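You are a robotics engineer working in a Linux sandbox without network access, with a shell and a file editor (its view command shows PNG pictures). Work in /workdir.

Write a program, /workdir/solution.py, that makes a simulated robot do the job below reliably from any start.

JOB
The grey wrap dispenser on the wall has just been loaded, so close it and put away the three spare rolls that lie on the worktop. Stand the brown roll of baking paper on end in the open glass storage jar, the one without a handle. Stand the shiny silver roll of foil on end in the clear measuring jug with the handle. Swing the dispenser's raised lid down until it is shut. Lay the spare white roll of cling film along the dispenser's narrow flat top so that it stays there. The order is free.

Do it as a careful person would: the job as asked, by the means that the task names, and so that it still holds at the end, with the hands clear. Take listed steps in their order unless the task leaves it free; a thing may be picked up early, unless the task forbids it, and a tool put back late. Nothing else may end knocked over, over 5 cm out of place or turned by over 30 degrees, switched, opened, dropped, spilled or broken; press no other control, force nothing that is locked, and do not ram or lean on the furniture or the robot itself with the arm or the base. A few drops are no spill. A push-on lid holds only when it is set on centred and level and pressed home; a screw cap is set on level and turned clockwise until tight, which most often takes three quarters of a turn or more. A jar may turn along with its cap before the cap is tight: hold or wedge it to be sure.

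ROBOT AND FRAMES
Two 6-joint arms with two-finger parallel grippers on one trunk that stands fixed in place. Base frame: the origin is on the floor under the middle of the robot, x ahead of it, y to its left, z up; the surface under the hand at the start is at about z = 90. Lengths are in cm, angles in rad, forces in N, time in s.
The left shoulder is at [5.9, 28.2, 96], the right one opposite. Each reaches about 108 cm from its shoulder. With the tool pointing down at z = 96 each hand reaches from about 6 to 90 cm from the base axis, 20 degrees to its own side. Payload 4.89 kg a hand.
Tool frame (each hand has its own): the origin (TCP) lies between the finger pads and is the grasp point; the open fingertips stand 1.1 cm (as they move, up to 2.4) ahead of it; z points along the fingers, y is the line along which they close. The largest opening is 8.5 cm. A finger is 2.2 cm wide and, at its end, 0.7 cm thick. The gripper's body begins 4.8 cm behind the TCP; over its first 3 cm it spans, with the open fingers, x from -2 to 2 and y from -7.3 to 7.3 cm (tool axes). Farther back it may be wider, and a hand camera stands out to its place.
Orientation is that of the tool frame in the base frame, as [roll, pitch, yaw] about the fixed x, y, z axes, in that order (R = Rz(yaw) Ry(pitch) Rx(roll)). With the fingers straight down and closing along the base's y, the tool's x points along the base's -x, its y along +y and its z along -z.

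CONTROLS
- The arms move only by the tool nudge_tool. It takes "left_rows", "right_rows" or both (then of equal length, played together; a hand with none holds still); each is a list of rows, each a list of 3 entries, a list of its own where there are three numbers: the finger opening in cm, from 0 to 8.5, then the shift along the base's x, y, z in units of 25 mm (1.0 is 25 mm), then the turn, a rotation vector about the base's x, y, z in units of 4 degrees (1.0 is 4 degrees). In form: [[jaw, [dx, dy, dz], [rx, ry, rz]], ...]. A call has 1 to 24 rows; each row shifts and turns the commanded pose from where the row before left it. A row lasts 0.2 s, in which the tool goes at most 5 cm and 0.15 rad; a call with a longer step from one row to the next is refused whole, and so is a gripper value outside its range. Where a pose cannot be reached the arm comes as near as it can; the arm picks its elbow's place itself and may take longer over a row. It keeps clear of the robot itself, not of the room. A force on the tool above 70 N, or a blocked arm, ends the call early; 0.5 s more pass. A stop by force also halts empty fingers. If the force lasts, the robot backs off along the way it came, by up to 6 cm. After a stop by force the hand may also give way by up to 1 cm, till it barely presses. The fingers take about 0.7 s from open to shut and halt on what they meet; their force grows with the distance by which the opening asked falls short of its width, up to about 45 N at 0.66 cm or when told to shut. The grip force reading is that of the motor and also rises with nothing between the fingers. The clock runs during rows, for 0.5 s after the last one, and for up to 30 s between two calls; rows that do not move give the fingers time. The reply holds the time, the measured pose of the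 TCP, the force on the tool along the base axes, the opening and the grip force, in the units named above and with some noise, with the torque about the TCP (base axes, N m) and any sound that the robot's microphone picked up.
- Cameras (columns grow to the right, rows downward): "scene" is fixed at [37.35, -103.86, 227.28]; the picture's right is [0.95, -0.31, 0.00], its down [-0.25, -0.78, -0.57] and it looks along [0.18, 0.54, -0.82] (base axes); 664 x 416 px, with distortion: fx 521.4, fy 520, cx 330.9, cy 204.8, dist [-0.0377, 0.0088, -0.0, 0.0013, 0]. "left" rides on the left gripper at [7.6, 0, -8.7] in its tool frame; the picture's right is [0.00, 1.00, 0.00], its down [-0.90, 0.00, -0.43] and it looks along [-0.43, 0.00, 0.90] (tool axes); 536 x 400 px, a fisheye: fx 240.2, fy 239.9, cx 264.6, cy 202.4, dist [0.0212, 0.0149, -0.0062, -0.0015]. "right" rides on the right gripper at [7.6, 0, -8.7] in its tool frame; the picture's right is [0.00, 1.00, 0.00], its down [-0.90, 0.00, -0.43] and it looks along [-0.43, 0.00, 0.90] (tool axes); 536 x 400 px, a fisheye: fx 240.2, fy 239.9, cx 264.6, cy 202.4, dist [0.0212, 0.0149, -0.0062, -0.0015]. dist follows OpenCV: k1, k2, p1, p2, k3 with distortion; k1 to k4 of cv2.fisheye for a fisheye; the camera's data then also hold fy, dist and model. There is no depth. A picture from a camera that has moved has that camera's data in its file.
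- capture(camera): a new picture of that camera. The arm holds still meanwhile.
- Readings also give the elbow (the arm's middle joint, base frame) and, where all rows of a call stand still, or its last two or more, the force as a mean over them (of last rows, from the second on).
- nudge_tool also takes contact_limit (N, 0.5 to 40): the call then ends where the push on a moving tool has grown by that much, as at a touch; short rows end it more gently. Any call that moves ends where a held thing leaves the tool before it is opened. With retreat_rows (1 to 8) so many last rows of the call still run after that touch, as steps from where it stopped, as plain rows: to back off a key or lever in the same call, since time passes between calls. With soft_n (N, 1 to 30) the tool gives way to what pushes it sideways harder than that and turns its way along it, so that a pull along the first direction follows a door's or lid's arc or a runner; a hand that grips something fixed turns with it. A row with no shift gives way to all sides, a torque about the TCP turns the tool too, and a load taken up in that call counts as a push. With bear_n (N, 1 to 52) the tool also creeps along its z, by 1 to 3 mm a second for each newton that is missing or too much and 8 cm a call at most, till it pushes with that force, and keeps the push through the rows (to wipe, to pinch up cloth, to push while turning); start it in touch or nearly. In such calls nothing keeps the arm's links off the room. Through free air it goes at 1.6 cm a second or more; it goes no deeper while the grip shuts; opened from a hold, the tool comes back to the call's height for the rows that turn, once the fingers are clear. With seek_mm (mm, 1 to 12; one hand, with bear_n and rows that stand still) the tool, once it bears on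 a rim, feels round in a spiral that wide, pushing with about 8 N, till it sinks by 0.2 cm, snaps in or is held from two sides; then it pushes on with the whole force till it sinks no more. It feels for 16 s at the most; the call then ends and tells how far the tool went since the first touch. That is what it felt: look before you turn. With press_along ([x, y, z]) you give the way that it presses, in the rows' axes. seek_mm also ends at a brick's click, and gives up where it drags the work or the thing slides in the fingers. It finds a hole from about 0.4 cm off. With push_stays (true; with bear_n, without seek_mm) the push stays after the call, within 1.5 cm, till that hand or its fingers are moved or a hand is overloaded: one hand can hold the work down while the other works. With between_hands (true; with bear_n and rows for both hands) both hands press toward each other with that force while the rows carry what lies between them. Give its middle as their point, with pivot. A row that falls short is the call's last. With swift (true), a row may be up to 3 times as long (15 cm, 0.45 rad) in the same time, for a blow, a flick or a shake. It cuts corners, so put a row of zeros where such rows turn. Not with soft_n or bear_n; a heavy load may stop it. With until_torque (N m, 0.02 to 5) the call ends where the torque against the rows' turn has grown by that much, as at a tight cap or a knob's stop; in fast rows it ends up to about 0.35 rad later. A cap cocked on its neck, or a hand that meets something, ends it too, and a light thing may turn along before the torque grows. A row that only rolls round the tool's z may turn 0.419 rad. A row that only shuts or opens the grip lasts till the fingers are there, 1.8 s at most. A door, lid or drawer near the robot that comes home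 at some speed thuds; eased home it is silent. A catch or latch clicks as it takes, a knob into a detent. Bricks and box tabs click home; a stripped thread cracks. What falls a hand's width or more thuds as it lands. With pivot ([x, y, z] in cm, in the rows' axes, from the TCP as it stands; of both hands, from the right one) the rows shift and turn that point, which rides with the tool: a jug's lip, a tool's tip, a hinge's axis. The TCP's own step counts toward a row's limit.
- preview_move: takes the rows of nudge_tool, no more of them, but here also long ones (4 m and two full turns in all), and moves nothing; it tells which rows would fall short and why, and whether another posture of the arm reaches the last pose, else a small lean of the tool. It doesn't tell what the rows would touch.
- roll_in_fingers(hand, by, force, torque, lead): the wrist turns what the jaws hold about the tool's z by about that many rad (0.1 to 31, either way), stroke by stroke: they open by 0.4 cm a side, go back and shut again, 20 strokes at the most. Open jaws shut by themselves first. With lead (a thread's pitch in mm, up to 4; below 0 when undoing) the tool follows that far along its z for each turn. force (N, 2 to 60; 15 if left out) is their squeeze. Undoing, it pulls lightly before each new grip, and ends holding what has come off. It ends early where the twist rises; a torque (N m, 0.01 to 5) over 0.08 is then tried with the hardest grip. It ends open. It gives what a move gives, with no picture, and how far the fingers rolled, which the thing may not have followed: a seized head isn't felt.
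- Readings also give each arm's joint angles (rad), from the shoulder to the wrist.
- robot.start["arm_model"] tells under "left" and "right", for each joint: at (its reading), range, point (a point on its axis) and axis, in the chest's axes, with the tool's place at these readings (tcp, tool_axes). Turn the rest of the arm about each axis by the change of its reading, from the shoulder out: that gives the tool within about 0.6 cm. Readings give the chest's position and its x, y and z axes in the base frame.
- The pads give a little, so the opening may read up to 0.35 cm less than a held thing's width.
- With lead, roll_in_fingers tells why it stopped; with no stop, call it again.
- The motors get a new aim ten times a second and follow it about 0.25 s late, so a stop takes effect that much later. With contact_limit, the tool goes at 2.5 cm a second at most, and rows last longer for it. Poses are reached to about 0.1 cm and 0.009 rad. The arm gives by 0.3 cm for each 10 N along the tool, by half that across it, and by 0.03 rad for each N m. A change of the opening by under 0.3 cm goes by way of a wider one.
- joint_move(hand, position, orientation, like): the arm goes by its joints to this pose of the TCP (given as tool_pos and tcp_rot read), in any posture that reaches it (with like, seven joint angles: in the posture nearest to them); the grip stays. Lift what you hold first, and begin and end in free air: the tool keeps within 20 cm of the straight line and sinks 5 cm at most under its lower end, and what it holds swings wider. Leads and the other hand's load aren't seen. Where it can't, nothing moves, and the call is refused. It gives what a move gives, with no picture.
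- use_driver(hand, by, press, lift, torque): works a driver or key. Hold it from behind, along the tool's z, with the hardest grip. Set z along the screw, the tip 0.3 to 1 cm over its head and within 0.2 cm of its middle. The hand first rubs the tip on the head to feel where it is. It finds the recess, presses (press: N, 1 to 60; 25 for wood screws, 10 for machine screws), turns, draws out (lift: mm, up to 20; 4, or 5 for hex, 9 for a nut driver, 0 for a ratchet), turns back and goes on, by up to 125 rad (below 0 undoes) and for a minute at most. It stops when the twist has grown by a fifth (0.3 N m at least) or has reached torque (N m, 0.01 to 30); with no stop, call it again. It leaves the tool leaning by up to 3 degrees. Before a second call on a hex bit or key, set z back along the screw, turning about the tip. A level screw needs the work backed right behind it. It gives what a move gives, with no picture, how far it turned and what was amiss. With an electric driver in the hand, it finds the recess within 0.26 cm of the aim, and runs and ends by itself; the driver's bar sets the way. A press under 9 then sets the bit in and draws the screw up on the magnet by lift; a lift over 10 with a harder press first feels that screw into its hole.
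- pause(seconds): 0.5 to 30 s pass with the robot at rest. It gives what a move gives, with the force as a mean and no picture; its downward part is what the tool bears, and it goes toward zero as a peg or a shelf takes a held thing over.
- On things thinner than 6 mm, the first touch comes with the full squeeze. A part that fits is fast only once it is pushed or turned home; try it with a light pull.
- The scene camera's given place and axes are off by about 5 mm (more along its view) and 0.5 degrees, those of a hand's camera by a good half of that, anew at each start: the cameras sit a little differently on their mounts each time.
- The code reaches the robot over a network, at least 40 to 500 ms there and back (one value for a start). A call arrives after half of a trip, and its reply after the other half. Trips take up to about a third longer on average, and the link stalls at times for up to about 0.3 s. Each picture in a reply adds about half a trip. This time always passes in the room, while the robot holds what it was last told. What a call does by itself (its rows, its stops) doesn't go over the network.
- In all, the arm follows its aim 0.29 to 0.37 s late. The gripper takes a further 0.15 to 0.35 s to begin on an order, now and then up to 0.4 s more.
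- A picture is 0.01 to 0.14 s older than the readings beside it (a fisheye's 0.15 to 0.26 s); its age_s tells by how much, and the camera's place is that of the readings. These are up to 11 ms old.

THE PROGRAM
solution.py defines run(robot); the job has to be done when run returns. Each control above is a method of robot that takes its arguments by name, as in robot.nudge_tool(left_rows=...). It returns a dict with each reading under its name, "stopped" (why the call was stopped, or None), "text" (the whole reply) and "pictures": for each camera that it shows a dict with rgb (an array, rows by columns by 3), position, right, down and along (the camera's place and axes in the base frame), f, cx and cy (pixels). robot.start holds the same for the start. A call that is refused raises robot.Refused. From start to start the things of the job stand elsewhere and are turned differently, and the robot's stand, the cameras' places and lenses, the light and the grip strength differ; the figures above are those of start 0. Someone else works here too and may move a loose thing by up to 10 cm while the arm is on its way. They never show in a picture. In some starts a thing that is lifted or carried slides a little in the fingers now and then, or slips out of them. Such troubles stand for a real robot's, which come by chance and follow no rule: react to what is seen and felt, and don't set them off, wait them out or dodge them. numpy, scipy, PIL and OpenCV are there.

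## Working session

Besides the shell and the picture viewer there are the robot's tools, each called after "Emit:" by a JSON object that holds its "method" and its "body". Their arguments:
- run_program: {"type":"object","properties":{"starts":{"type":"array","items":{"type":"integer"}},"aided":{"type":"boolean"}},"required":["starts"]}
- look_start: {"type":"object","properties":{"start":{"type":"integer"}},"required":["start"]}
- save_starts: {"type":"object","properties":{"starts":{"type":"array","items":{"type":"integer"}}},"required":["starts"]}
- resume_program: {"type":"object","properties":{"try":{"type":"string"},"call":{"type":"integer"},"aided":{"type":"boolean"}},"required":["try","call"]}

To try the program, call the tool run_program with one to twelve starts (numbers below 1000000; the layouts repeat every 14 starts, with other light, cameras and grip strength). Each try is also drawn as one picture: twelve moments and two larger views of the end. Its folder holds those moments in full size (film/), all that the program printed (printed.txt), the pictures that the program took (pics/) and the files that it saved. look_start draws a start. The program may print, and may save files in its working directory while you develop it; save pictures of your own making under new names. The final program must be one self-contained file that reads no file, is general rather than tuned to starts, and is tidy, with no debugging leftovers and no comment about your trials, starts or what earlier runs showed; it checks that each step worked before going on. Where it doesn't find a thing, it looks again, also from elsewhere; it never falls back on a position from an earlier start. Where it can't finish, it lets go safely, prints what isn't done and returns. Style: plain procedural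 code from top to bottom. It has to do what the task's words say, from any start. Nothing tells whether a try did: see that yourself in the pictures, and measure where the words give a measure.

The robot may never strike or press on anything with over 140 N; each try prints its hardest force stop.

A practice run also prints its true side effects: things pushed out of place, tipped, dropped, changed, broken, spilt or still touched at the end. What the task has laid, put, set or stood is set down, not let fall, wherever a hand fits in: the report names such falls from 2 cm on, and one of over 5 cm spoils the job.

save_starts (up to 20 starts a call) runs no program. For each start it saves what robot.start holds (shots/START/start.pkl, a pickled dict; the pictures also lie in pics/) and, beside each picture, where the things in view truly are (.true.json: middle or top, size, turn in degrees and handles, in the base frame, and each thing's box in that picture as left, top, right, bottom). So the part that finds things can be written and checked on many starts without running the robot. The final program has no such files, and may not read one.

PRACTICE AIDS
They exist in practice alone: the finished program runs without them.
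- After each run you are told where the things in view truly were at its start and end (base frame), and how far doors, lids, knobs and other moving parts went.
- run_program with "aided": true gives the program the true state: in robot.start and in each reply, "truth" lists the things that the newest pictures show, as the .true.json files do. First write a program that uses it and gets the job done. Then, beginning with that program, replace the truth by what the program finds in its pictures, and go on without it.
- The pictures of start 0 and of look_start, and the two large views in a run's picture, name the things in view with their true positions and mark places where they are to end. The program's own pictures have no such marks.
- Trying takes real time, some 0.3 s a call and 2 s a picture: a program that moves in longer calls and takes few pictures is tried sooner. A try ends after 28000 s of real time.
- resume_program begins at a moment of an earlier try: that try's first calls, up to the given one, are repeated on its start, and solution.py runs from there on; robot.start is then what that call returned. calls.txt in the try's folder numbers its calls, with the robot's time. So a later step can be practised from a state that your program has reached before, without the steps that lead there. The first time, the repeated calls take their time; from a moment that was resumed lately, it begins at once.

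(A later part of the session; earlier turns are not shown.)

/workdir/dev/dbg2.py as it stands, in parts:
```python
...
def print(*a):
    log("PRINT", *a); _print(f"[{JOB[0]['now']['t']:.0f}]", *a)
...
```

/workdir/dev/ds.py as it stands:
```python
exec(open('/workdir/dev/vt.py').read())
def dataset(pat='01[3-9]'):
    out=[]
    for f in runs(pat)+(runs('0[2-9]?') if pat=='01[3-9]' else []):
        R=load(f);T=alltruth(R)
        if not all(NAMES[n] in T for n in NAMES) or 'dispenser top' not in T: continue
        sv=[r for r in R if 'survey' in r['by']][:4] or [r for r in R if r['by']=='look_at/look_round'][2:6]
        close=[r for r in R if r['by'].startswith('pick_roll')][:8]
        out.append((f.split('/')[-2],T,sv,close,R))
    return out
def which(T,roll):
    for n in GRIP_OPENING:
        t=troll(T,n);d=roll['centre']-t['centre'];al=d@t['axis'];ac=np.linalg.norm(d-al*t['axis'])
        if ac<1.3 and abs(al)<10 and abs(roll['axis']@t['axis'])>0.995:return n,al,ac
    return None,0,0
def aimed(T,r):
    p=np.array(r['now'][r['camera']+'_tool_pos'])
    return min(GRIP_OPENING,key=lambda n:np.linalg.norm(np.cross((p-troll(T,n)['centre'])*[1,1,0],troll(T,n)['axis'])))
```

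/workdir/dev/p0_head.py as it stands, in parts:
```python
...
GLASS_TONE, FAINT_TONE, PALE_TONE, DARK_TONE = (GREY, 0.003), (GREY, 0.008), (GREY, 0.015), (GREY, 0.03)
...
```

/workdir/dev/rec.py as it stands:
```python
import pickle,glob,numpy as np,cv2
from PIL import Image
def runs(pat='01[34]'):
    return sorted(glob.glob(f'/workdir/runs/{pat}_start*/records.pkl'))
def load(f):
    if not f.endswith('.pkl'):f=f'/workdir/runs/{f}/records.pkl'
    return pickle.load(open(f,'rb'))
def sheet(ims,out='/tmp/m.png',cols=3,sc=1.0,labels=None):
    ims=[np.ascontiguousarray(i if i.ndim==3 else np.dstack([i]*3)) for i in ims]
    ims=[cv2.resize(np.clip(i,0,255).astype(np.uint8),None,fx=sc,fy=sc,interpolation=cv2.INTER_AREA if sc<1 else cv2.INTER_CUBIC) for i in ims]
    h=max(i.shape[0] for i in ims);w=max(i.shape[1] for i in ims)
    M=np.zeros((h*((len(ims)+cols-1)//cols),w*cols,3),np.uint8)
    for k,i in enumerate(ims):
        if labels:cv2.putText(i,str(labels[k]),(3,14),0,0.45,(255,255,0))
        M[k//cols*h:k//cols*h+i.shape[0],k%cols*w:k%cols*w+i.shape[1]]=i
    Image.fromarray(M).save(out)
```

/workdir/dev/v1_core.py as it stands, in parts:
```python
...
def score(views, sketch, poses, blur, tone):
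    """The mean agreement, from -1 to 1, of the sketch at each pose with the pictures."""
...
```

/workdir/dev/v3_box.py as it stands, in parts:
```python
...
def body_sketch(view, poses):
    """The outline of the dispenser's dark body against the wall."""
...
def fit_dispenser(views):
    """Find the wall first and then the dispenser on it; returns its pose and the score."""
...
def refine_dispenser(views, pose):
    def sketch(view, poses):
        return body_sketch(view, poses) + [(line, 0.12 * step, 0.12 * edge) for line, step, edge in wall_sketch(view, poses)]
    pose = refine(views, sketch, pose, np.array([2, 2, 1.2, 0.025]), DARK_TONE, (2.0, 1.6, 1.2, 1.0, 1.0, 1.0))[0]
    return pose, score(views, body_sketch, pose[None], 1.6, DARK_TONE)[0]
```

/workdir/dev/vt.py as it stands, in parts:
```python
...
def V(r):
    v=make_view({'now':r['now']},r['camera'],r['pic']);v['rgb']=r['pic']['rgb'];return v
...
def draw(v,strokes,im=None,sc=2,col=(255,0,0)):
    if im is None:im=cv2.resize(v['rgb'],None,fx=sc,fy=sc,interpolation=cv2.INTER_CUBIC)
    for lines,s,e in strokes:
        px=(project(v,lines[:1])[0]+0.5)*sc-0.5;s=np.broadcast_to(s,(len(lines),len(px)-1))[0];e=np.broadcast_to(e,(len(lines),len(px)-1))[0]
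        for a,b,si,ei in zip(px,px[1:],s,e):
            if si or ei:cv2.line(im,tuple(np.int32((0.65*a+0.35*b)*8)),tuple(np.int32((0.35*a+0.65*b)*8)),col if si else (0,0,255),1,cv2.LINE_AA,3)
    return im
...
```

Emit:
{"method": "run_program", "body": {"starts": [200,202,203,204,205,206,208,209,210,211,212,213]}}

```text
start 200: the program ran to its end; ended at 280 s after 120 calls; force stops 0; side effects: none; picture: runs/040_start200/film.png
truly, at the start (base frame, cm): new baking paper roll middle [41.0, 43.0, 91.7], turned -176.0 degrees; glass storage jar middle [30.6, 55.4, 98.2], turned -52.0 degrees; new kitchen foil roll middle [45.0, 22.0, 91.7], turned -178.0 degrees; measuring jug middle [37.1, -10.0, 97.2], turned -161.0 degrees; dispenser lid middle [83.2, 35.8, 130.3], turned to 101.7 degrees (shut 0.0, open 102.0); new cling film roll middle [61.0, 33.0, 91.7], turned 0.0 degrees; dispenser top top [91.9, 35.8, 132.0], turned -90.0 degrees; mug middle [68.5, -32.0, 94.7], turned 10.0 degrees; tomato middle [63.0, -16.0, 93.1], turned -90.0 degrees; side plate middle [62.0, -17.0, 91.0], turned -70.0 degrees; kitchen scale middle [61.0, -48.0, 90.9], turned -93.0 degrees; kitchen scale tare button middle [52.1, -53.0, 91.9], slid to -0.0 (shut 0.0, open 0.2)
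truly, at the end (base frame, cm): new baking paper roll middle [30.8, 54.9, 105.3], turned 159.0 degrees; glass storage jar middle [30.6, 55.4, 98.2], turned -52.0 degrees; new kitchen foil roll middle [38.6, -9.6, 105.2], turned -42.0 degrees; measuring jug middle [37.1, -10.0, 97.2], turned -161.0 degrees; dispenser lid middle [89.1, 35.8, 122.2], turned to -0.0 degrees (shut 0.0, open 102.0); new cling film roll middle [93.3, 36.3, 133.8], turned 0.0 degrees; dispenser top top [91.9, 35.8, 132.0], turned -90.0 degrees
truly, parts that move: dispenser lid turns from 0 (shut) to 102 (open) degrees: 101.7 at the start, 0 to 101.7 on the way, -0 at the end; kitchen scale tare button slides from 0 (shut) to 2 (open) mm: -0 at the start, -0 to -0 on the way, -0 at the end; foil flap turns from 0 (shut) to 60 (open) degrees: -0 at the start, -0 to -0 on the way, -0 at the end; film clip's sprung half turns from -6 (shut) to 28 (open) degrees: -2.4 at the start, -2.4 to -2.4 on the way, -2.4 at the end; film clip's sprung half turns from -6 (shut) to 28 (open) degrees: -2.4 at the start, -2.4 to -2.4 on the way, -2.4 at the end; film clip's sprung half turns from -6 (shut) to 28 (open) degrees: -2.4 at the start, -2.4 to -2.4 on the way, -2.4 at the end; top right kitchen unit drawer slides from 0 (shut) to 575 (open) mm: 0 at the start, 0 to 0 on the way, 0 at the end; second right kitchen unit drawer slides from 0 (shut) to 575 (open) mm: 0 at the start, 0 to 0 on the way, 0 at the end
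finished 279.9 cpu 37

start 202: the program ran to its end; ended at 307 s after 119 calls; force stops 0; side effects: none; picture: runs/040_start202/film.png
truly, at the start (base frame, cm): new baking paper roll middle [41.0, 28.0, 91.7], turned -176.0 degrees; glass storage jar middle [42.1, 46.5, 98.2], turned -154.0 degrees; new kitchen foil roll middle [45.0, 7.0, 91.7], turned -178.0 degrees; measuring jug middle [42.6, -2.4, 97.2], turned 1.0 degrees; dispenser lid middle [83.2, 20.8, 130.3], turned to 101.7 degrees (shut 0.0, open 102.0); new cling film roll middle [61.0, 18.0, 91.7], turned 0.0 degrees; dispenser top top [91.9, 20.8, 132.0], turned -90.0 degrees; tomato middle [63.0, -31.0, 93.1], turned -90.0 degrees; side plate middle [62.0, -32.0, 91.0], turned -70.0 degrees; cherry tomato middle [61.0, -11.8, 92.2], turned -90.0 degrees; cereal bowl middle [61.0, -10.0, 93.4], turned -90.0 degrees; cherry tomato middle [59.4, -9.1, 92.2], turned -10.0 degrees; cherry tomato middle [62.6, -9.1, 92.2], turned -50.0 degrees; mug middle [68.5, -47.0, 94.7], turned 10.0 degrees; apple middle [77.5, -20.0, 93.3], turned -90.0 degrees
truly, at the end (base frame, cm): new baking paper roll middle [42.4, 46.2, 105.3], turned 150.0 degrees; glass storage jar middle [42.1, 46.5, 98.2], turned -154.0 degrees; new kitchen foil roll middle [41.3, -2.0, 105.2], turned 177.0 degrees; measuring jug middle [42.6, -2.4, 97.2], turned 1.0 degrees; dispenser lid middle [89.1, 20.8, 122.2], turned to -0.0 degrees (shut 0.0, open 102.0); new cling film roll middle [92.8, 20.6, 133.7], turned 2.0 degrees; dispenser top top [91.9, 20.8, 132.0], turned -90.0 degrees
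truly, parts that move: dispenser lid turns from 0 (shut) to 102 (open) degrees: 101.7 at the start, -0 to 101.7 on the way, -0 at the end; lunch box catch turns from 0 (shut) to 90 (open) degrees: 0 at the start, 0 to 0 on the way, 0 at the end; foil flap turns from 0 (shut) to 60 (open) degrees: -0 at the start, -0 to -0 on the way, -0 at the end; film clip's sprung half turns from -6 (shut) to 28 (open) degrees: -2.4 at the start, -2.4 to -2.4 on the way, -2.4 at the end; film clip's sprung half turns from -6 (shut) to 28 (open) degrees: -2.4 at the start, -2.4 to -2.4 on the way, -2.4 at the end; film clip's sprung half turns from -6 (shut) to 28 (open) degrees: -2.4 at the start, -2.4 to -2.4 on the way, -2.4 at the end; top right kitchen unit drawer slides from 0 (shut) to 575 (open) mm: 0 at the start, 0 to 0 on the way, 0 at the end; second right kitchen unit drawer slides from 0 (shut) to 575 (open) mm: 0 at the start, 0 to 0 on the way, 0 at the end
finished 307.1 cpu 40

start 203: the program ran to its end; ended at 281 s after 123 calls; force stops 0; side effects: none; picture: runs/040_start203/film.png
truly, at the start (base frame, cm): new baking paper roll middle [51.0, 3.0, 91.7], turned -176.0 degrees; glass storage jar middle [37.4, 14.8, 98.2], turned -22.0 degrees; new kitchen foil roll middle [55.0, -18.0, 91.7], turned -178.0 degrees; measuring jug middle [45.7, -40.4, 97.2], turned -151.0 degrees; dispenser lid middle [93.2, -4.3, 130.3], turned to 101.7 degrees (shut 0.0, open 102.0); new cling film roll middle [71.0, -7.0, 91.7], turned 0.0 degrees; dispenser top top [101.9, -4.3, 132.0], turned -90.0 degrees; bread roll middle [69.0, 27.0, 92.3]; lid middle [69.0, 45.0, 95.9], turned -84.0 degrees; food box middle [69.0, 45.0, 93.0], turned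 -84.0 degrees
truly, at the end (base frame, cm): new baking paper roll middle [37.7, 15.1, 105.3], turned 105.0 degrees; glass storage jar middle [37.4, 14.8, 98.2], turned -22.0 degrees; new kitchen foil roll middle [46.9, -39.6, 105.2], turned -135.0 degrees; measuring jug middle [45.7, -40.4, 97.2], turned -151.0 degrees; dispenser lid middle [99.1, -4.3, 122.2], turned to -0.0 degrees (shut 0.0, open 102.0); new cling film roll middle [71.0, -7.0, 91.7], turned 0.0 degrees; dispenser top top [101.9, -4.3, 132.0], turned -90.0 degrees
truly, parts that move: dispenser lid turns from 0 (shut) to 102 (open) degrees: 101.7 at the start, 0 to 101.7 on the way, -0 at the end; foil flap turns from 0 (shut) to 60 (open) degrees: -0 at the start, -0 to -0 on the way, -0 at the end; film clip's sprung half turns from -6 (shut) to 28 (open) degrees: -2.4 at the start, -2.4 to -2.4 on the way, -2.4 at the end; film clip's sprung half turns from -6 (shut) to 28 (open) degrees: -2.4 at the start, -2.4 to -2.4 on the way, -2.4 at the end; film clip's sprung half turns from -6 (shut) to 28 (open) degrees: -2.4 at the start, -2.4 to -2.4 on the way, -2.4 at the end; top right kitchen unit drawer slides from 0 (shut) to 575 (open) mm: 0 at the start, 0 to 0 on the way, 0 at the end
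[129] the raised lid is in the film roll's way
[129] the raised lid is in the film roll's way
[129] the raised lid is in the film roll's way
[266] the lid is out of reach
[271] the lid is out of reach
[274] the lid is out of reach
[277] the raised lid is in the film roll's way
[277] the raised lid is in the film roll's way
[277] the raised lid is in the film roll's way
[281] Not done: shutting the dispenser's lid
[281] Not done: laying the cling film on the dispenser
finished 280.7 cpu 39

start 204: the program ran to its end; ended at 288 s after 111 calls; force stops 0; side effects: none; picture: runs/040_start204/film.png
truly, at the start (base frame, cm): new baking paper roll middle [41.0, 43.0, 91.7], turned -176.0 degrees; glass storage jar middle [43.9, 53.0, 98.2], turned 175.0 degrees; new kitchen foil roll middle [45.0, 22.0, 91.7], turned -178.0 degrees; measuring jug middle [36.7, 5.0, 97.2], turned 149.0 degrees; dispenser lid middle [83.2, 35.8, 130.3], turned to 101.7 degrees (shut 0.0, open 102.0); new cling film roll middle [61.0, 33.0, 91.7], turned 0.0 degrees; dispenser top top [91.9, 35.8, 132.0], turned -90.0 degrees; mug middle [68.5, -32.0, 94.7], turned 10.0 degrees; tomato middle [63.0, -16.0, 93.1], turned -90.0 degrees; side plate middle [62.0, -17.0, 91.0], turned -70.0 degrees; kitchen scale middle [61.0, -48.0, 90.9], turned -93.0 degrees; kitchen scale tare button middle [52.1, -53.0, 91.9], slid to -0.0 (shut 0.0, open 0.2)
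truly, at the end (base frame, cm): new baking paper roll middle [43.8, 53.1, 105.3], turned 132.0 degrees; glass storage jar middle [43.9, 53.0, 98.2], turned 175.0 degrees; new kitchen foil roll middle [38.2, 4.7, 105.2], turned -178.0 degrees; measuring jug middle [36.7, 5.0, 97.2], turned 150.0 degrees; dispenser lid middle [89.1, 35.8, 122.2], turned to -0.0 degrees (shut 0.0, open 102.0); new cling film roll middle [93.3, 35.7, 133.8], turned 0.0 degrees; dispenser top top [91.9, 35.8, 132.0], turned -90.0 degrees
truly, parts that move: dispenser lid turns from 0 (shut) to 102 (open) degrees: 101.7 at the start, 0 to 101.7 on the way, -0 at the end; kitchen scale tare button slides from 0 (shut) to 2 (open) mm: -0 at the start, -0 to -0 on the way, -0 at the end; foil flap turns from 0 (shut) to 60 (open) degrees: -0 at the start, -0 to -0 on the way, -0 at the end; film clip's sprung half turns from -6 (shut) to 28 (open) degrees: -2.4 at the start, -2.4 to -2.4 on the way, -2.4 at the end; film clip's sprung half turns from -6 (shut) to 28 (open) degrees: -2.4 at the start, -2.4 to -2.4 on the way, -2.4 at the end; film clip's sprung half turns from -6 (shut) to 28 (open) degrees: -2.4 at the start, -2.4 to -2.4 on the way, -2.4 at the end; top right kitchen unit drawer slides from 0 (shut) to 575 (open) mm: 0 at the start, 0 to 0 on the way, 0 at the end; second right kitchen unit drawer slides from 0 (shut) to 575 (open) mm: 0 at the start, 0 to 0 on the way, 0 at the end
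[203] the foil roll slipped out of the fingers
finished 287.4 cpu 37

start 205: the program ran to its end; ended at 393 s after 152 calls; force stops 0; side effects: none; picture: runs/040_start205/film.png
truly, at the start (base frame, cm): new baking paper roll middle [46.0, 48.0, 91.7], turned -176.0 degrees; glass storage jar middle [49.7, 69.7, 98.2], turned -45.0 degrees; new kitchen foil roll middle [50.0, 27.0, 91.7], turned -178.0 degrees; measuring jug middle [40.6, 12.2, 97.2], turned -108.0 degrees; dispenser lid middle [88.2, 40.8, 130.3], turned to 101.7 degrees (shut 0.0, open 102.0); new cling film roll middle [66.0, 38.0, 91.7], turned 0.0 degrees; dispenser top top [96.9, 40.8, 132.0], turned -90.0 degrees; mug middle [73.5, -27.0, 94.7], turned 10.0 degrees; kitchen scale tare button middle [57.1, -48.0, 91.9], slid to -0.0 (shut 0.0, open 0.2); kitchen scale middle [66.0, -43.0, 90.9], turned -93.0 degrees; tomato middle [68.0, -11.0, 93.1], turned -90.0 degrees; side plate middle [67.0, -12.0, 91.0], turned -70.0 degrees
truly, at the end (base frame, cm): new baking paper roll middle [49.6, 69.7, 105.3], turned 150.0 degrees; glass storage jar middle [49.7, 69.7, 98.2], turned -46.0 degrees; new kitchen foil roll middle [40.8, 13.2, 105.2], turned -150.0 degrees; measuring jug middle [40.6, 12.2, 97.2], turned -108.0 degrees; dispenser lid middle [94.1, 40.8, 122.2], turned to -0.0 degrees (shut 0.0, open 102.0); new cling film roll middle [98.3, 41.1, 133.8], turned 0.0 degrees; dispenser top top [96.9, 40.8, 132.0], turned -90.0 degrees
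truly, parts that move: dispenser lid turns from 0 (shut) to 102 (open) degrees: 101.7 at the start, 0 to 101.7 on the way, -0 at the end; kitchen scale tare button slides from 0 (shut) to 2 (open) mm: -0 at the start, -0 to -0 on the way, -0 at the end; foil flap turns from 0 (shut) to 60 (open) degrees: -0 at the start, -0 to -0 on the way, -0 at the end; film clip's sprung half turns from -6 (shut) to 28 (open) degrees: -2.4 at the start, -2.4 to -2.4 on the way, -2.4 at the end; film clip's sprung half turns from -6 (shut) to 28 (open) degrees: -2.4 at the start, -2.4 to -2.4 on the way, -2.4 at the end; film clip's sprung half turns from -6 (shut) to 28 (open) degrees: -2.4 at the start, -2.4 to -2.4 on the way, -2.4 at the end; top right kitchen unit drawer slides from 0 (shut) to 575 (open) mm: 0 at the start, 0 to 0 on the way, 0 at the end; second right kitchen unit drawer slides from 0 (shut) to 575 (open) mm: 0 at the start, 0 to 0 on the way, 0 at the end
[110] no room for the hand at the film roll
[184] the foil roll is not where it was seen
finished 392.4 cpu 59

start 206: the program ran to its end; ended at 293 s after 117 calls; force stops 0; side effects: none; picture: runs/040_start206/film.png
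truly, at the start (base frame, cm): new baking paper roll middle [41.0, 59.4, 91.7], turned -131.0 degrees; glass storage jar middle [17.5, 85.6, 98.2], turned 134.0 degrees; new kitchen foil roll middle [58.7, 47.4, 91.7], turned -133.0 degrees; measuring jug middle [66.5, 19.4, 97.2], turned -24.0 degrees; dispenser lid middle [76.0, 84.1, 130.3], turned to 101.7 degrees (shut 0.0, open 102.0); new cling film roll middle [62.2, 66.5, 91.7], turned 45.0 degrees; dispenser top top [82.1, 90.3, 132.0], turned -45.0 degrees
truly, at the end (base frame, cm): new baking paper roll middle [18.1, 86.0, 105.3], turned -164.0 degrees; glass storage jar middle [17.5, 85.6, 98.2], turned 134.0 degrees; new kitchen foil roll middle [64.8, 20.2, 105.2], turned -121.0 degrees; measuring jug middle [66.5, 19.4, 97.2], turned -24.0 degrees; dispenser lid middle [80.2, 88.3, 122.2], turned to -0.0 degrees (shut 0.0, open 102.0); new cling film roll middle [82.2, 91.5, 133.7], turned -135.0 degrees; dispenser top top [82.1, 90.3, 132.0], turned -45.0 degrees
truly, parts that move: dispenser lid turns from 0 (shut) to 102 (open) degrees: 101.7 at the start, 0 to 101.7 on the way, -0 at the end; foil flap turns from 0 (shut) to 60 (open) degrees: -0 at the start, -0 to -0 on the way, -0 at the end; film clip's sprung half turns from -6 (shut) to 28 (open) degrees: -2.4 at the start, -2.4 to -2.4 on the way, -2.4 at the end; top right kitchen unit drawer slides from 0 (shut) to 575 (open) mm: 0 at the start, 0 to 0 on the way, 0 at the end; second right kitchen unit drawer slides from 0 (shut) to 575 (open) mm: 0 at the start, 0 to 0 on the way, 0 at the end; lunch box catch turns from 0 (shut) to 90 (open) degrees: 0 at the start, 0 to 0 on the way, 0 at the end; lunch box lid turns from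 0 (shut) to 105 (open) degrees: -0 at the start, -0 to -0 on the way, -0 at the end; top left kitchen unit drawer slides from 0 (shut) to 575 (open) mm: 0 at the start, 0 to 0 on the way, 0 at the end
finished 292.8 cpu 34

start 208: the program ran to its end; ended at 433 s after 161 calls; force stops 0; side effects: none; picture: runs/040_start208/film.png
truly, at the start (base frame, cm): new baking paper roll middle [46.0, 48.0, 91.7], turned -176.0 degrees; glass storage jar middle [41.8, 74.5, 98.2], turned -11.0 degrees; new kitchen foil roll middle [50.0, 27.0, 91.7], turned -178.0 degrees; measuring jug middle [36.8, -5.7, 97.2], turned 36.0 degrees; dispenser lid middle [88.2, 40.8, 130.3], turned to 101.7 degrees (shut 0.0, open 102.0); new cling film roll middle [66.0, 38.0, 91.7], turned 0.0 degrees; dispenser top top [96.9, 40.8, 132.0], turned -90.0 degrees; mug middle [73.5, -27.0, 94.7], turned 10.0 degrees; kitchen scale tare button middle [57.1, -48.0, 91.9], slid to -0.0 (shut 0.0, open 0.2); kitchen scale middle [66.0, -43.0, 90.9], turned -93.0 degrees; tomato middle [68.0, -11.0, 93.1], turned -90.0 degrees; side plate middle [67.0, -12.0, 91.0], turned -70.0 degrees
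truly, at the end (base frame, cm): new baking paper roll middle [41.7, 74.7, 105.3], turned 165.0 degrees; glass storage jar middle [41.8, 74.5, 98.2], turned -11.0 degrees; new kitchen foil roll middle [35.5, -6.5, 105.2], turned -90.0 degrees; measuring jug middle [36.8, -5.7, 97.2], turned 36.0 degrees; dispenser lid middle [94.1, 40.8, 122.2], turned to -0.0 degrees (shut 0.0, open 102.0); new cling film roll middle [98.3, 40.3, 133.8], turned 0.0 degrees; dispenser top top [96.9, 40.8, 132.0], turned -90.0 degrees
truly, parts that move: dispenser lid turns from 0 (shut) to 102 (open) degrees: 101.7 at the start, 0 to 101.7 on the way, -0 at the end; kitchen scale tare button slides from 0 (shut) to 2 (open) mm: -0 at the start, -0 to -0 on the way, -0 at the end; foil flap turns from 0 (shut) to 60 (open) degrees: -0 at the start, -0 to -0 on the way, -0 at the end; film clip's sprung half turns from -6 (shut) to 28 (open) degrees: -2.4 at the start, -2.4 to -2.4 on the way, -2.4 at the end; film clip's sprung half turns from -6 (shut) to 28 (open) degrees: -2.4 at the start, -2.4 to -2.4 on the way, -2.4 at the end; film clip's sprung half turns from -6 (shut) to 28 (open) degrees: -2.4 at the start, -2.4 to -2.4 on the way, -2.4 at the end; top right kitchen unit drawer slides from 0 (shut) to 575 (open) mm: 0 at the start, 0 to 0 on the way, 0 at the end; second right kitchen unit drawer slides from 0 (shut) to 575 (open) mm: 0 at the start, 0 to 0 on the way, 0 at the end
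[115] no room for the hand at the film roll
[214] the foil roll slipped out of the fingers
finished 432.8 cpu 59

start 209: the program ran to its end; ended at 304 s after 118 calls; force stops 0; side effects: none; picture: runs/040_start209/film.png
truly, at the start (base frame, cm): new baking paper roll middle [51.0, -27.0, 91.7], turned -176.0 degrees; glass storage jar middle [51.6, 9.9, 98.2], turned -128.0 degrees; new kitchen foil roll middle [55.0, -48.0, 91.7], turned -178.0 degrees; measuring jug middle [47.1, -79.6, 97.2], turned 143.0 degrees; dispenser lid middle [93.2, -34.2, 130.3], turned to 101.7 degrees (shut 0.0, open 102.0); new cling film roll middle [71.0, -37.0, 91.7], turned 0.0 degrees; dispenser top top [101.9, -34.2, 132.0], turned -90.0 degrees; lid middle [69.0, 15.0, 95.9], turned -84.0 degrees; food box middle [69.0, 15.0, 93.0], turned -84.0 degrees; sponge middle [72.0, 41.0, 91.6]; lunch box catch middle [80.3, 18.3, 94.4], turned to 0.0 degrees (shut 0.0, open 90.0)
truly, at the end (base frame, cm): new baking paper roll middle [51.5, 10.3, 105.3], turned 19.0 degrees; glass storage jar middle [51.6, 9.9, 98.2], turned -128.0 degrees; new kitchen foil roll middle [48.3, -80.4, 105.2], turned -153.0 degrees; measuring jug middle [47.1, -79.6, 97.2], turned 143.0 degrees; dispenser lid middle [99.1, -34.2, 122.2], turned to -0.0 degrees (shut 0.0, open 102.0); new cling film roll middle [103.3, -34.2, 133.8], turned 0.0 degrees; dispenser top top [101.9, -34.2, 132.0], turned -90.0 degrees
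truly, parts that move: dispenser lid turns from 0 (shut) to 102 (open) degrees: 101.7 at the start, 0 to 101.7 on the way, -0 at the end; lunch box catch turns from 0 (shut) to 90 (open) degrees: 0 at the start, 0 to 0 on the way, 0 at the end; foil flap turns from 0 (shut) to 60 (open) degrees: -0 at the start, -0 to -0 on the way, -0 at the end; film clip's sprung half turns from -6 (shut) to 28 (open) degrees: -2.4 at the start, -2.4 to -2.4 on the way, -2.4 at the end; film clip's sprung half turns from -6 (shut) to 28 (open) degrees: -2.4 at the start, -2.4 to -2.4 on the way, -2.4 at the end; film clip's sprung half turns from -6 (shut) to 28 (open) degrees: -2.4 at the start, -2.4 to -2.4 on the way, -2.4 at the end; top right kitchen unit drawer slides from 0 (shut) to 575 (open) mm: 0 at the start, 0 to 0 on the way, 0 at the end; second right kitchen unit drawer slides from 0 (shut) to 575 (open) mm: 0 at the start, 0 to 0 on the way, 0 at the end
finished 303.7 cpu 39

start 210: the program ran to its end; ended at 296 s after 119 calls; force stops 0; side effects: none; picture: runs/040_start210/film.png
truly, at the start (base frame, cm): new baking paper roll middle [41.0, -27.0, 91.7], turned -176.0 degrees; glass storage jar middle [34.4, -8.7, 98.2], turned -93.0 degrees; new kitchen foil roll middle [45.0, -48.0, 91.7], turned -178.0 degrees; measuring jug middle [38.5, -58.7, 97.2], turned 7.0 degrees; dispenser lid middle [83.2, -34.2, 130.3], turned to 101.7 degrees (shut 0.0, open 102.0); new cling film roll middle [61.0, -37.0, 91.7], turned 0.0 degrees; dispenser top top [91.9, -34.2, 132.0], turned -90.0 degrees; lid middle [59.0, 15.0, 95.9], turned -84.0 degrees; food box middle [59.0, 15.0, 93.0], turned -84.0 degrees; sponge middle [62.0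, 41.0, 91.6]; lunch box catch middle [70.3, 18.3, 94.4], turned to 0.0 degrees (shut 0.0, open 90.0); lunch box lid middle [77.7, 18.0, 96.7], turned to -0.0 degrees (shut 0.0, open 105.0); lunch box middle [78.0, 18.0, 92.1], turned -92.0 degrees; washing-up liquid middle [85.0, 43.0, 101.2], turned -85.0 degrees; bread roll middle [59.0, -3.0, 92.3]
truly, at the end (base frame, cm): new baking paper roll middle [34.4, -8.4, 105.3], turned 150.0 degrees; glass storage jar middle [34.4, -8.7, 98.2], turned -93.0 degrees; new kitchen foil roll middle [37.1, -59.1, 105.2], turned -165.0 degrees; measuring jug middle [38.5, -58.7, 97.2], turned 7.0 degrees; dispenser lid middle [89.1, -34.2, 122.2], turned to -0.0 degrees (shut 0.0, open 102.0); new cling film roll middle [92.8, -33.8, 133.7], turned 175.0 degrees; dispenser top top [91.9, -34.2, 132.0], turned -90.0 degrees
truly, parts that move: dispenser lid turns from 0 (shut) to 102 (open) degrees: 101.7 at the start, 0 to 101.7 on the way, -0 at the end; lunch box catch turns from 0 (shut) to 90 (open) degrees: 0 at the start, 0 to 0 on the way, 0 at the end; lunch box lid turns from 0 (shut) to 105 (open) degrees: -0 at the start, -0 to -0 on the way, -0 at the end; foil flap turns from 0 (shut) to 60 (open) degrees: -0 at the start, -0 to -0 on the way, -0 at the end; film clip's sprung half turns from -6 (shut) to 28 (open) degrees: -2.4 at the start, -2.4 to -2.4 on the way, -2.4 at the end; film clip's sprung half turns from -6 (shut) to 28 (open) degrees: -2.4 at the start, -2.4 to -2.4 on the way, -2.4 at the end; film clip's sprung half turns from -6 (shut) to 28 (open) degrees: -2.4 at the start, -2.4 to -2.4 on the way, -2.4 at the end; top right kitchen unit drawer slides from 0 (shut) to 575 (open) mm: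 0 at the start, 0 to 0 on the way, 0 at the end
finished 296.2 cpu 37

start 211: the program ran to its end; ended at 275 s after 120 calls; force stops 0; side effects: none; picture: runs/040_start211/film.png
truly, at the start (base frame, cm): new baking paper roll middle [46.0, -22.0, 91.7], turned -176.0 degrees; glass storage jar middle [36.1, -6.2, 98.2], turned 148.0 degrees; new kitchen foil roll middle [50.0, -43.0, 91.7], turned -178.0 degrees; measuring jug middle [36.1, -72.7, 97.2], turned 95.0 degrees; dispenser lid middle [88.2, -29.3, 130.3], turned to 101.7 degrees (shut 0.0, open 102.0); new cling film roll middle [66.0, -32.0, 91.7], turned 0.0 degrees; dispenser top top [96.9, -29.3, 132.0], turned -90.0 degrees; lid middle [64.0, 20.0, 95.9], turned -84.0 degrees; food box middle [64.0, 20.0, 93.0], turned -84.0 degrees; lunch box catch middle [75.3, 23.3, 94.4], turned to 0.0 degrees (shut 0.0, open 90.0); sponge middle [67.0, 46.0, 91.6]; lunch box lid middle [82.7, 23.0, 96.7], turned to -0.0 degrees (shut 0.0, open 105.0); bread roll middle [64.0, 2.0, 92.3]
truly, at the end (base frame, cm): new baking paper roll middle [35.8, -6.0, 105.3], turned 146.0 degrees; glass storage jar middle [36.1, -6.2, 98.2], turned 148.0 degrees; new kitchen foil roll middle [36.4, -74.5, 105.2], turned 165.0 degrees; measuring jug middle [36.1, -72.7, 97.2], turned 95.0 degrees; dispenser lid middle [94.1, -29.3, 122.2], turned to -0.0 degrees (shut 0.0, open 102.0); new cling film roll middle [98.3, -29.5, 133.8], turned 0.0 degrees; dispenser top top [96.9, -29.3, 132.0], turned -90.0 degrees
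truly, parts that move: dispenser lid turns from 0 (shut) to 102 (open) degrees: 101.7 at the start, 0 to 101.7 on the way, -0 at the end; lunch box catch turns from 0 (shut) to 90 (open) degrees: 0 at the start, 0 to 0 on the way, 0 at the end; lunch box lid turns from 0 (shut) to 105 (open) degrees: -0 at the start, -0 to -0 on the way, -0 at the end; foil flap turns from 0 (shut) to 60 (open) degrees: -0 at the start, -0 to -0 on the way, -0 at the end; film clip's sprung half turns from -6 (shut) to 28 (open) degrees: -2.4 at the start, -2.4 to -2.4 on the way, -2.4 at the end; film clip's sprung half turns from -6 (shut) to 28 (open) degrees: -2.4 at the start, -2.4 to -2.4 on the way, -2.4 at the end; film clip's sprung half turns from -6 (shut) to 28 (open) degrees: -2.4 at the start, -2.4 to -2.4 on the way, -2.4 at the end
finished 275.1 cpu 39

start 212: the program ran to its end; ended at 337 s after 134 calls; force stops 0; side effects: none; picture: runs/040_start212/film.png
truly, at the start (base frame, cm): new baking paper roll middle [41.0, 23.0, 91.7], turned -176.0 degrees; glass storage jar middle [40.0, 50.1, 98.2], turned -74.0 degrees; new kitchen foil roll middle [45.0, 2.0, 91.7], turned -178.0 degrees; measuring jug middle [29.5, -14.4, 97.2], turned 64.0 degrees; dispenser lid middle [83.2, 15.8, 130.3], turned to 101.7 degrees (shut 0.0, open 102.0); new cling film roll middle [61.0, 13.0, 91.7], turned 0.0 degrees; dispenser top top [91.9, 15.8, 132.0], turned -90.0 degrees; tomato middle [63.0, -36.0, 93.1], turned -90.0 degrees; cereal bowl middle [61.0, -15.0, 93.4], turned -90.0 degrees; cherry tomato middle [61.0, -16.8, 92.2], turned -90.0 degrees; cherry tomato middle [59.4, -14.1, 92.2], turned -10.0 degrees; side plate middle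 [62.0, -37.0, 91.0], turned -70.0 degrees; cherry tomato middle [62.6, -14.1, 92.2], turned -50.0 degrees; apple middle [77.5, -25.0, 93.3], turned -90.0 degrees; mug middle [68.5, -52.0, 94.7], turned 10.0 degrees; lemon middle [78.0, -12.0, 92.8], turned -65.0 degrees
truly, at the end (base frame, cm): new baking paper roll middle [39.4, 50.5, 105.3], turned 160.0 degrees; glass storage jar middle [40.0, 50.1, 98.2], turned -74.0 degrees; new kitchen foil roll middle [28.5, -16.2, 105.2], turned 178.0 degrees; measuring jug middle [29.5, -14.4, 97.2], turned 64.0 degrees; dispenser lid middle [89.1, 15.8, 122.2], turned to -0.0 degrees (shut 0.0, open 102.0); new cling film roll middle [93.3, 15.6, 133.8], turned 0.0 degrees
truly, parts that move: dispenser lid turns from 0 (shut) to 102 (open) degrees: 101.7 at the start, 0 to 101.7 on the way, -0 at the end; foil flap turns from 0 (shut) to 60 (open) degrees: -0 at the start, -0 to -0 on the way, -0 at the end; lunch box catch turns from 0 (shut) to 90 (open) degrees: 0 at the start, 0 to 0 on the way, 0 at the end; lunch box lid turns from 0 (shut) to 105 (open) degrees: -0 at the start, -0 to -0 on the way, -0 at the end; film clip's sprung half turns from -6 (shut) to 28 (open) degrees: -2.4 at the start, -2.4 to -2.4 on the way, -2.4 at the end; film clip's sprung half turns from -6 (shut) to 28 (open) degrees: -2.4 at the start, -2.4 to -2.4 on the way, -2.4 at the end; second right kitchen unit drawer slides from 0 (shut) to 575 (open) mm: 0 at the start, 0 to 0 on the way, 0 at the end; film clip's sprung half turns from -6 (shut) to 28 (open) degrees: -2.4 at the start, -2.4 to -2.4 on the way, -2.4 at the end
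finished 337.2 cpu 70

start 213: the program ran to its end; ended at 33 s after 16 calls; force stops 0; side effects: jug was pushed out of place; jug is still touched; picture: runs/040_start213/film.png
truly, at the start (base frame, cm): new baking paper roll middle [46.0, 58.0, 91.7], turned -176.0 degrees; glass storage jar middle [34.6, 74.0, 98.2], turned 137.0 degrees; new kitchen foil roll middle [50.0, 37.0, 91.7], turned -178.0 degrees; measuring jug middle [35.2, 19.1, 97.5], turned 0.0 degrees; dispenser lid middle [88.2, 50.7, 130.3], turned to 101.7 degrees (shut 0.0, open 102.0); new cling film roll middle [66.0, 48.0, 91.7], turned 0.0 degrees; dispenser top top [96.9, 50.7, 132.0], turned -90.0 degrees; cherry tomato middle [64.4, 20.9, 92.2], turned -10.0 degrees; top right kitchen unit drawer middle [57.1, 40.4, 77.7], slid to 0.0 (shut 0.0, open 57.5); cereal bowl middle [66.0, 20.0, 93.4], turned -90.0 degrees; kitchen scale middle [66.0, -33.0, 90.9], turned -93.0 degrees; cherry tomato middle [66.0, 18.1, 92.2], turned -90.0 degrees; cherry tomato middle [67.6, 20.9, 92.2], turned -50.0 degrees; dial middle [64.0, -52.0, 94.8], turned to 0.0 degrees (shut 0.0, open 355.0); kitchen timer middle [64.0, -52.0, 91.7], turned -105.0 degrees; mug middle [73.5, -17.0, 94.7], turned 10.0 degrees
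truly, at the end (base frame, cm): new baking paper roll middle [46.0, 58.0, 91.7], turned -176.0 degrees; glass storage jar middle [34.6, 74.0, 98.2], turned 137.0 degrees; new kitchen foil roll middle [50.0, 37.0, 91.7], turned -178.0 degrees; measuring jug middle [34.7, 19.1, 105.5], turned 0.0 degrees; dispenser lid middle [88.2, 50.7, 130.3], turned to 101.7 degrees (shut 0.0, open 102.0); new cling film roll middle [66.0, 48.0, 91.7], turned 0.0 degrees; dispenser top top [96.9, 50.7, 132.0], turned -90.0 degrees; cherry tomato middle [64.4, 20.9, 92.2], turned -10.0 degrees; cereal bowl middle [66.0, 20.0, 93.4], turned -90.0 degrees; cherry tomato middle [66.0, 18.1, 92.2], turned -90.0 degrees; cherry tomato middle [67.6, 20.9, 92.2], turned -50.0 degrees; top right kitchen unit drawer middle [57.1, 40.4, 77.7], slid to 0.0 (shut 0.0, open 57.5)
truly, parts that move: dispenser lid turns from 0 (shut) to 102 (open) degrees: 101.7 at the start, 101.7 to 101.7 on the way, 101.7 at the end; top right kitchen unit drawer slides from 0 (shut) to 575 (open) mm: 0 at the start, 0 to 0 on the way, 0 at the end; dial turns from 0 (shut) to 355 (open) degrees: 0 at the start, 0 to 0 on the way, 0 at the end; second right kitchen unit drawer slides from 0 (shut) to 575 (open) mm: 0 at the start, 0 to 0 on the way, 0 at the end
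[18] no room for the right arm where it should go
[33] Not done: shutting the dispenser's lid
[33] Not done: laying the cling film on the dispenser
[33] Not done: standing the foil in the jug
[33] Not done: standing the baking paper in the jar
finished 33.0 cpu 3
```

```bash
cd /workdir/dev; grep -v -E "vessel|rolls|handle" ../runs/040_start203/log.txt | sed -E 's/ +/ /g' | awk '$1<130' | cut -c1-120 | tail -32; echo; sed -E 's/ +/ /g' ../runs/040_start213/log.txt | cut -c1-120| head; python3 - <<'E'
from rec import *
R=load('040_start203')
ims=[r['pic']['rgb'] for r in R if 'lid_is' in r['by']][:1]
R=load('040_start209')
ims+=[r['pic']['rgb'] for r in R if 'lid_is' in r['by']][:1]
sheet(ims,cols=2,sc=1.4)
E
```

```text
13 box [ 1.0626e+02 -4.2500e+00 1.3382e+02 1.0000e-02]
20 PIC 3 right look_at/look_at_dispenser
28 PIC 4 left look_at/look_at_dispenser
28 close box [105.69 -4.38 133.96 0. ] 0.62
28 box [105.69 -4.38 133.96 0. ]
32 PIC 5 left look_at/survey
36 PIC 6 left look_at/survey
43 PIC 7 right look_at/survey
46 PIC 8 right look_at/survey
77 right [ 95.9 -16.4 121.4] w 0.0 F 25.4 [-0.1, 0.5, 0.7] heard: click
79 right [ 96.2 -16.3 121.4] w 0.0 F 26.3 [0.1, -0.7, 0.0] stopped in row 6 (right hand): the force on the tool changed 
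79 box [104.98 -4.38 133.96 0. ]
84 PIC 9 right look_at/look_at_dispenser
84 best lid_sketch [0.24] 0.44
84 DONE? lid False
102 right [ 96.3 -16.4 121.4] w 0.02 F 25.9 [-1.1, 0.4, 0.3] stopped in row 10 (right hand): the force on the tool chang
102 box [105. -4.38 133.96 0. ]
108 PIC 10 right look_at/look_at_dispenser
108 best lid_sketch [0.24] 0.43
108 DONE? lid False
123 right [ 96.2 -16.4 121.3] w 0.0 F 26.1 [-0.4, 0.4, 0.0] stopped in row 10 (right hand): the force on the tool change
123 box [104.98 -4.38 133.96 0. ]
129 PIC 11 right look_at/look_at_dispenser
129 best lid_sketch [0.24] 0.43
129 DONE? lid False
129 PRINT the raised lid is in the film roll's way
129 DONE? film False
129 PRINT the raised lid is in the film roll's way
129 DONE? film False
129 PRINT the raised lid is in the film roll's way
129 DONE? film False
129 pick right 52.0 3.8

10 PIC 0 right look_at/measure_jug
14 PIC 1 right look_at/measure_jug
18 PIC 2 right look_at/measure_jug
18 vessel jug 18 [33.62 18.73] 0.38
18 best handle_sketch [1.62] 0.2
18 PRINT no room for the right arm where it should go
33 PRINT Not done: shutting the dispenser's lid
33 PRINT Not done: laying the cling film on the dispenser
33 PRINT Not done: standing the foil in the jug
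33 PRINT Not done: standing the baking paper in the jarTraceback (most recent call last):
  File "<stdin>", line 6, in <module>
  File "/workdir/dev/rec.py", line 11, in sheet
    h=max(i.shape[0] for i in ims);w=max(i.shape[1] for i in ims)
ValueError: max() iterable argument is empty
```

View /tmp/m.png

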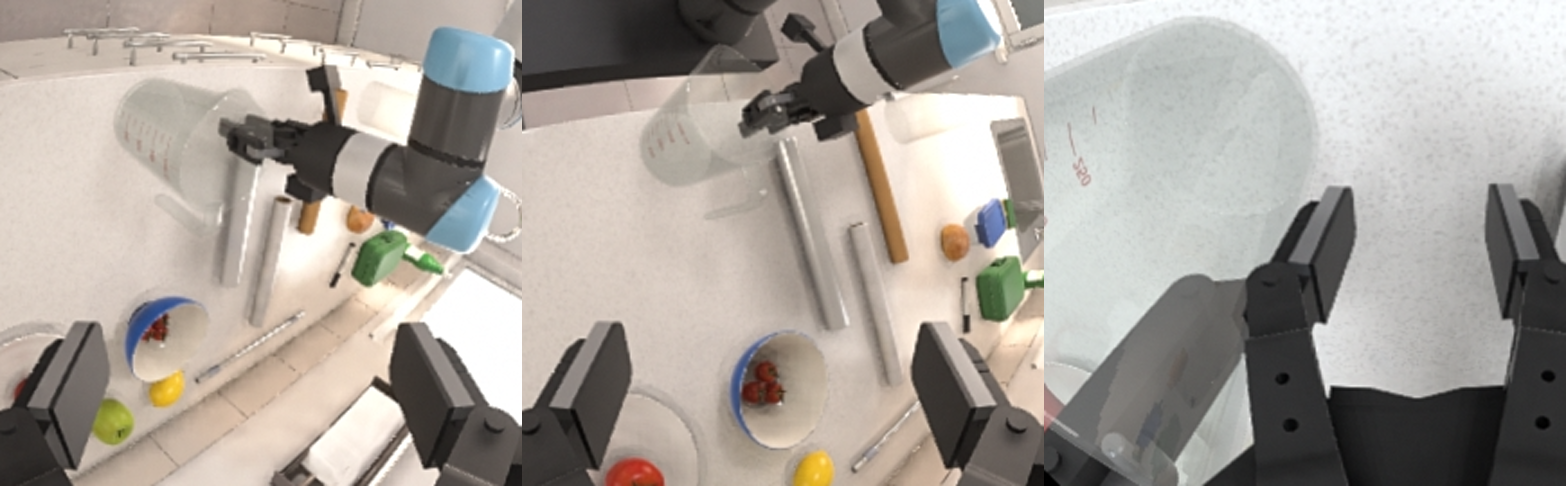

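```bash
cd /workdir/dev; cat > /tmp/s.py <<'E'
import sys;sys.path.insert(0,'/workdir/dev')
exec(open('/workdir/dev/ds.py').read())
R=load('040_start203')
vs=[V(r) for r in R[3:5]]
true=np.array([[105.0,-4.25,132,0.]]);got=np.array([[105.69,-4.38,133.96,0.]])
for b in (1.0,1.6):print(score(vs,body_sketch,np.vstack([true,got]),b,DARK_TONE))
print(refine_dispenser(vs,true[0]),refine_dispenser(vs,got[0]))
far=[V(r) for r in R[:3]]
print(fit_dispenser(far),refine_dispenser(far,true[0]))
ims=[]
for v in vs:
    im=draw(v,body_sketch(v,true),col=(0,255,0));im=draw(v,body_sketch(v,got),im);ims.append(im[0:520,150:950])
sheet(ims,cols=2)
E
python3 /tmp/s.py; grep -h -E "far box|close box" ../runs/040_start*/log.txt | sed -E 's/ +/ /g' | paste - - | cut -c1-170
```

```text
[0.74865652 0.53024376]
[0.76828754 0.62165684]
(array([ 1.05516799e+02, -4.38351214e+00,  1.31849090e+02,  1.66316843e-03]), np.float64(0.771362804623804)) (array([ 1.05718469e+02, -4.37355359e+00,  1.33953978e+02,  1.26317721e-03]), np.float64(0.6222134026406834))
(array([ 1.06261959e+02, -4.25244427e+00,  1.33823250e+02,  1.02393155e-02]), np.float64(0.6385695911034889)) (array([ 1.06170762e+02, -4.18963804e+00,  1.33840262e+02,  2.47405570e-02]), np.float64(0.6379149414177724))
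14 far box [9.574e+01 3.628e+01 1.315e+02 3.000e-02] 0.74	29 close box [ 94.26 36.14 131.95 0. ] 0.75
16 far box [ 9.6360e+01 2.1050e+01 1.3155e+02 -2.0000e-02] 0.71	31 close box [ 94.53 20.62 131.68 0. ] 0.76
13 far box [ 1.0626e+02 -4.2500e+00 1.3382e+02 1.0000e-02] 0.64	28 close box [105.69 -4.38 133.96 0. ] 0.62
17 far box [9.5380e+01 3.5660e+01 1.3116e+02 2.0000e-02] 0.73	34 close box [ 94.88 35.47 131.9 0. ] 0.76
16 far box [9.9940e+01 4.0980e+01 1.3166e+02 3.0000e-02] 0.74	33 close box [1.0046e+02 4.1160e+01 1.3198e+02 1.0000e-02] 0.76
15 far box [ 83.54 90.95 131.55 0.77] 0.65	29 close box [ 83.83 91.59 131.56 0.78] 0.73
17 far box [ 1.0022e+02 4.0490e+01 1.3210e+02 -1.0000e-02] 0.69	34 close box [1.0000e+02 4.0630e+01 1.3175e+02 1.0000e-02] 0.75
15 far box [ 1.0692e+02 -3.4050e+01 1.3184e+02 1.0000e-02] 0.71	28 close box [ 1.0497e+02 -3.4020e+01 1.3185e+02 1.0000e-02] 0.76
14 far box [ 9.6880e+01 -3.4440e+01 1.3288e+02 -2.0000e-02] 0.64	26 close box [ 95.33 -34.05 131.8 -0. ] 0.77
12 far box [ 1.0080e+02 -2.9280e+01 1.3139e+02 -1.0000e-02] 0.76	23 close box [100.37 -29. 131.9 -0. ] 0.77
14 far box [9.5010e+01 1.5890e+01 1.3184e+02 1.0000e-02] 0.7	32 close box [ 95.64 15.52 131.97 -0. ] 0.74
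```

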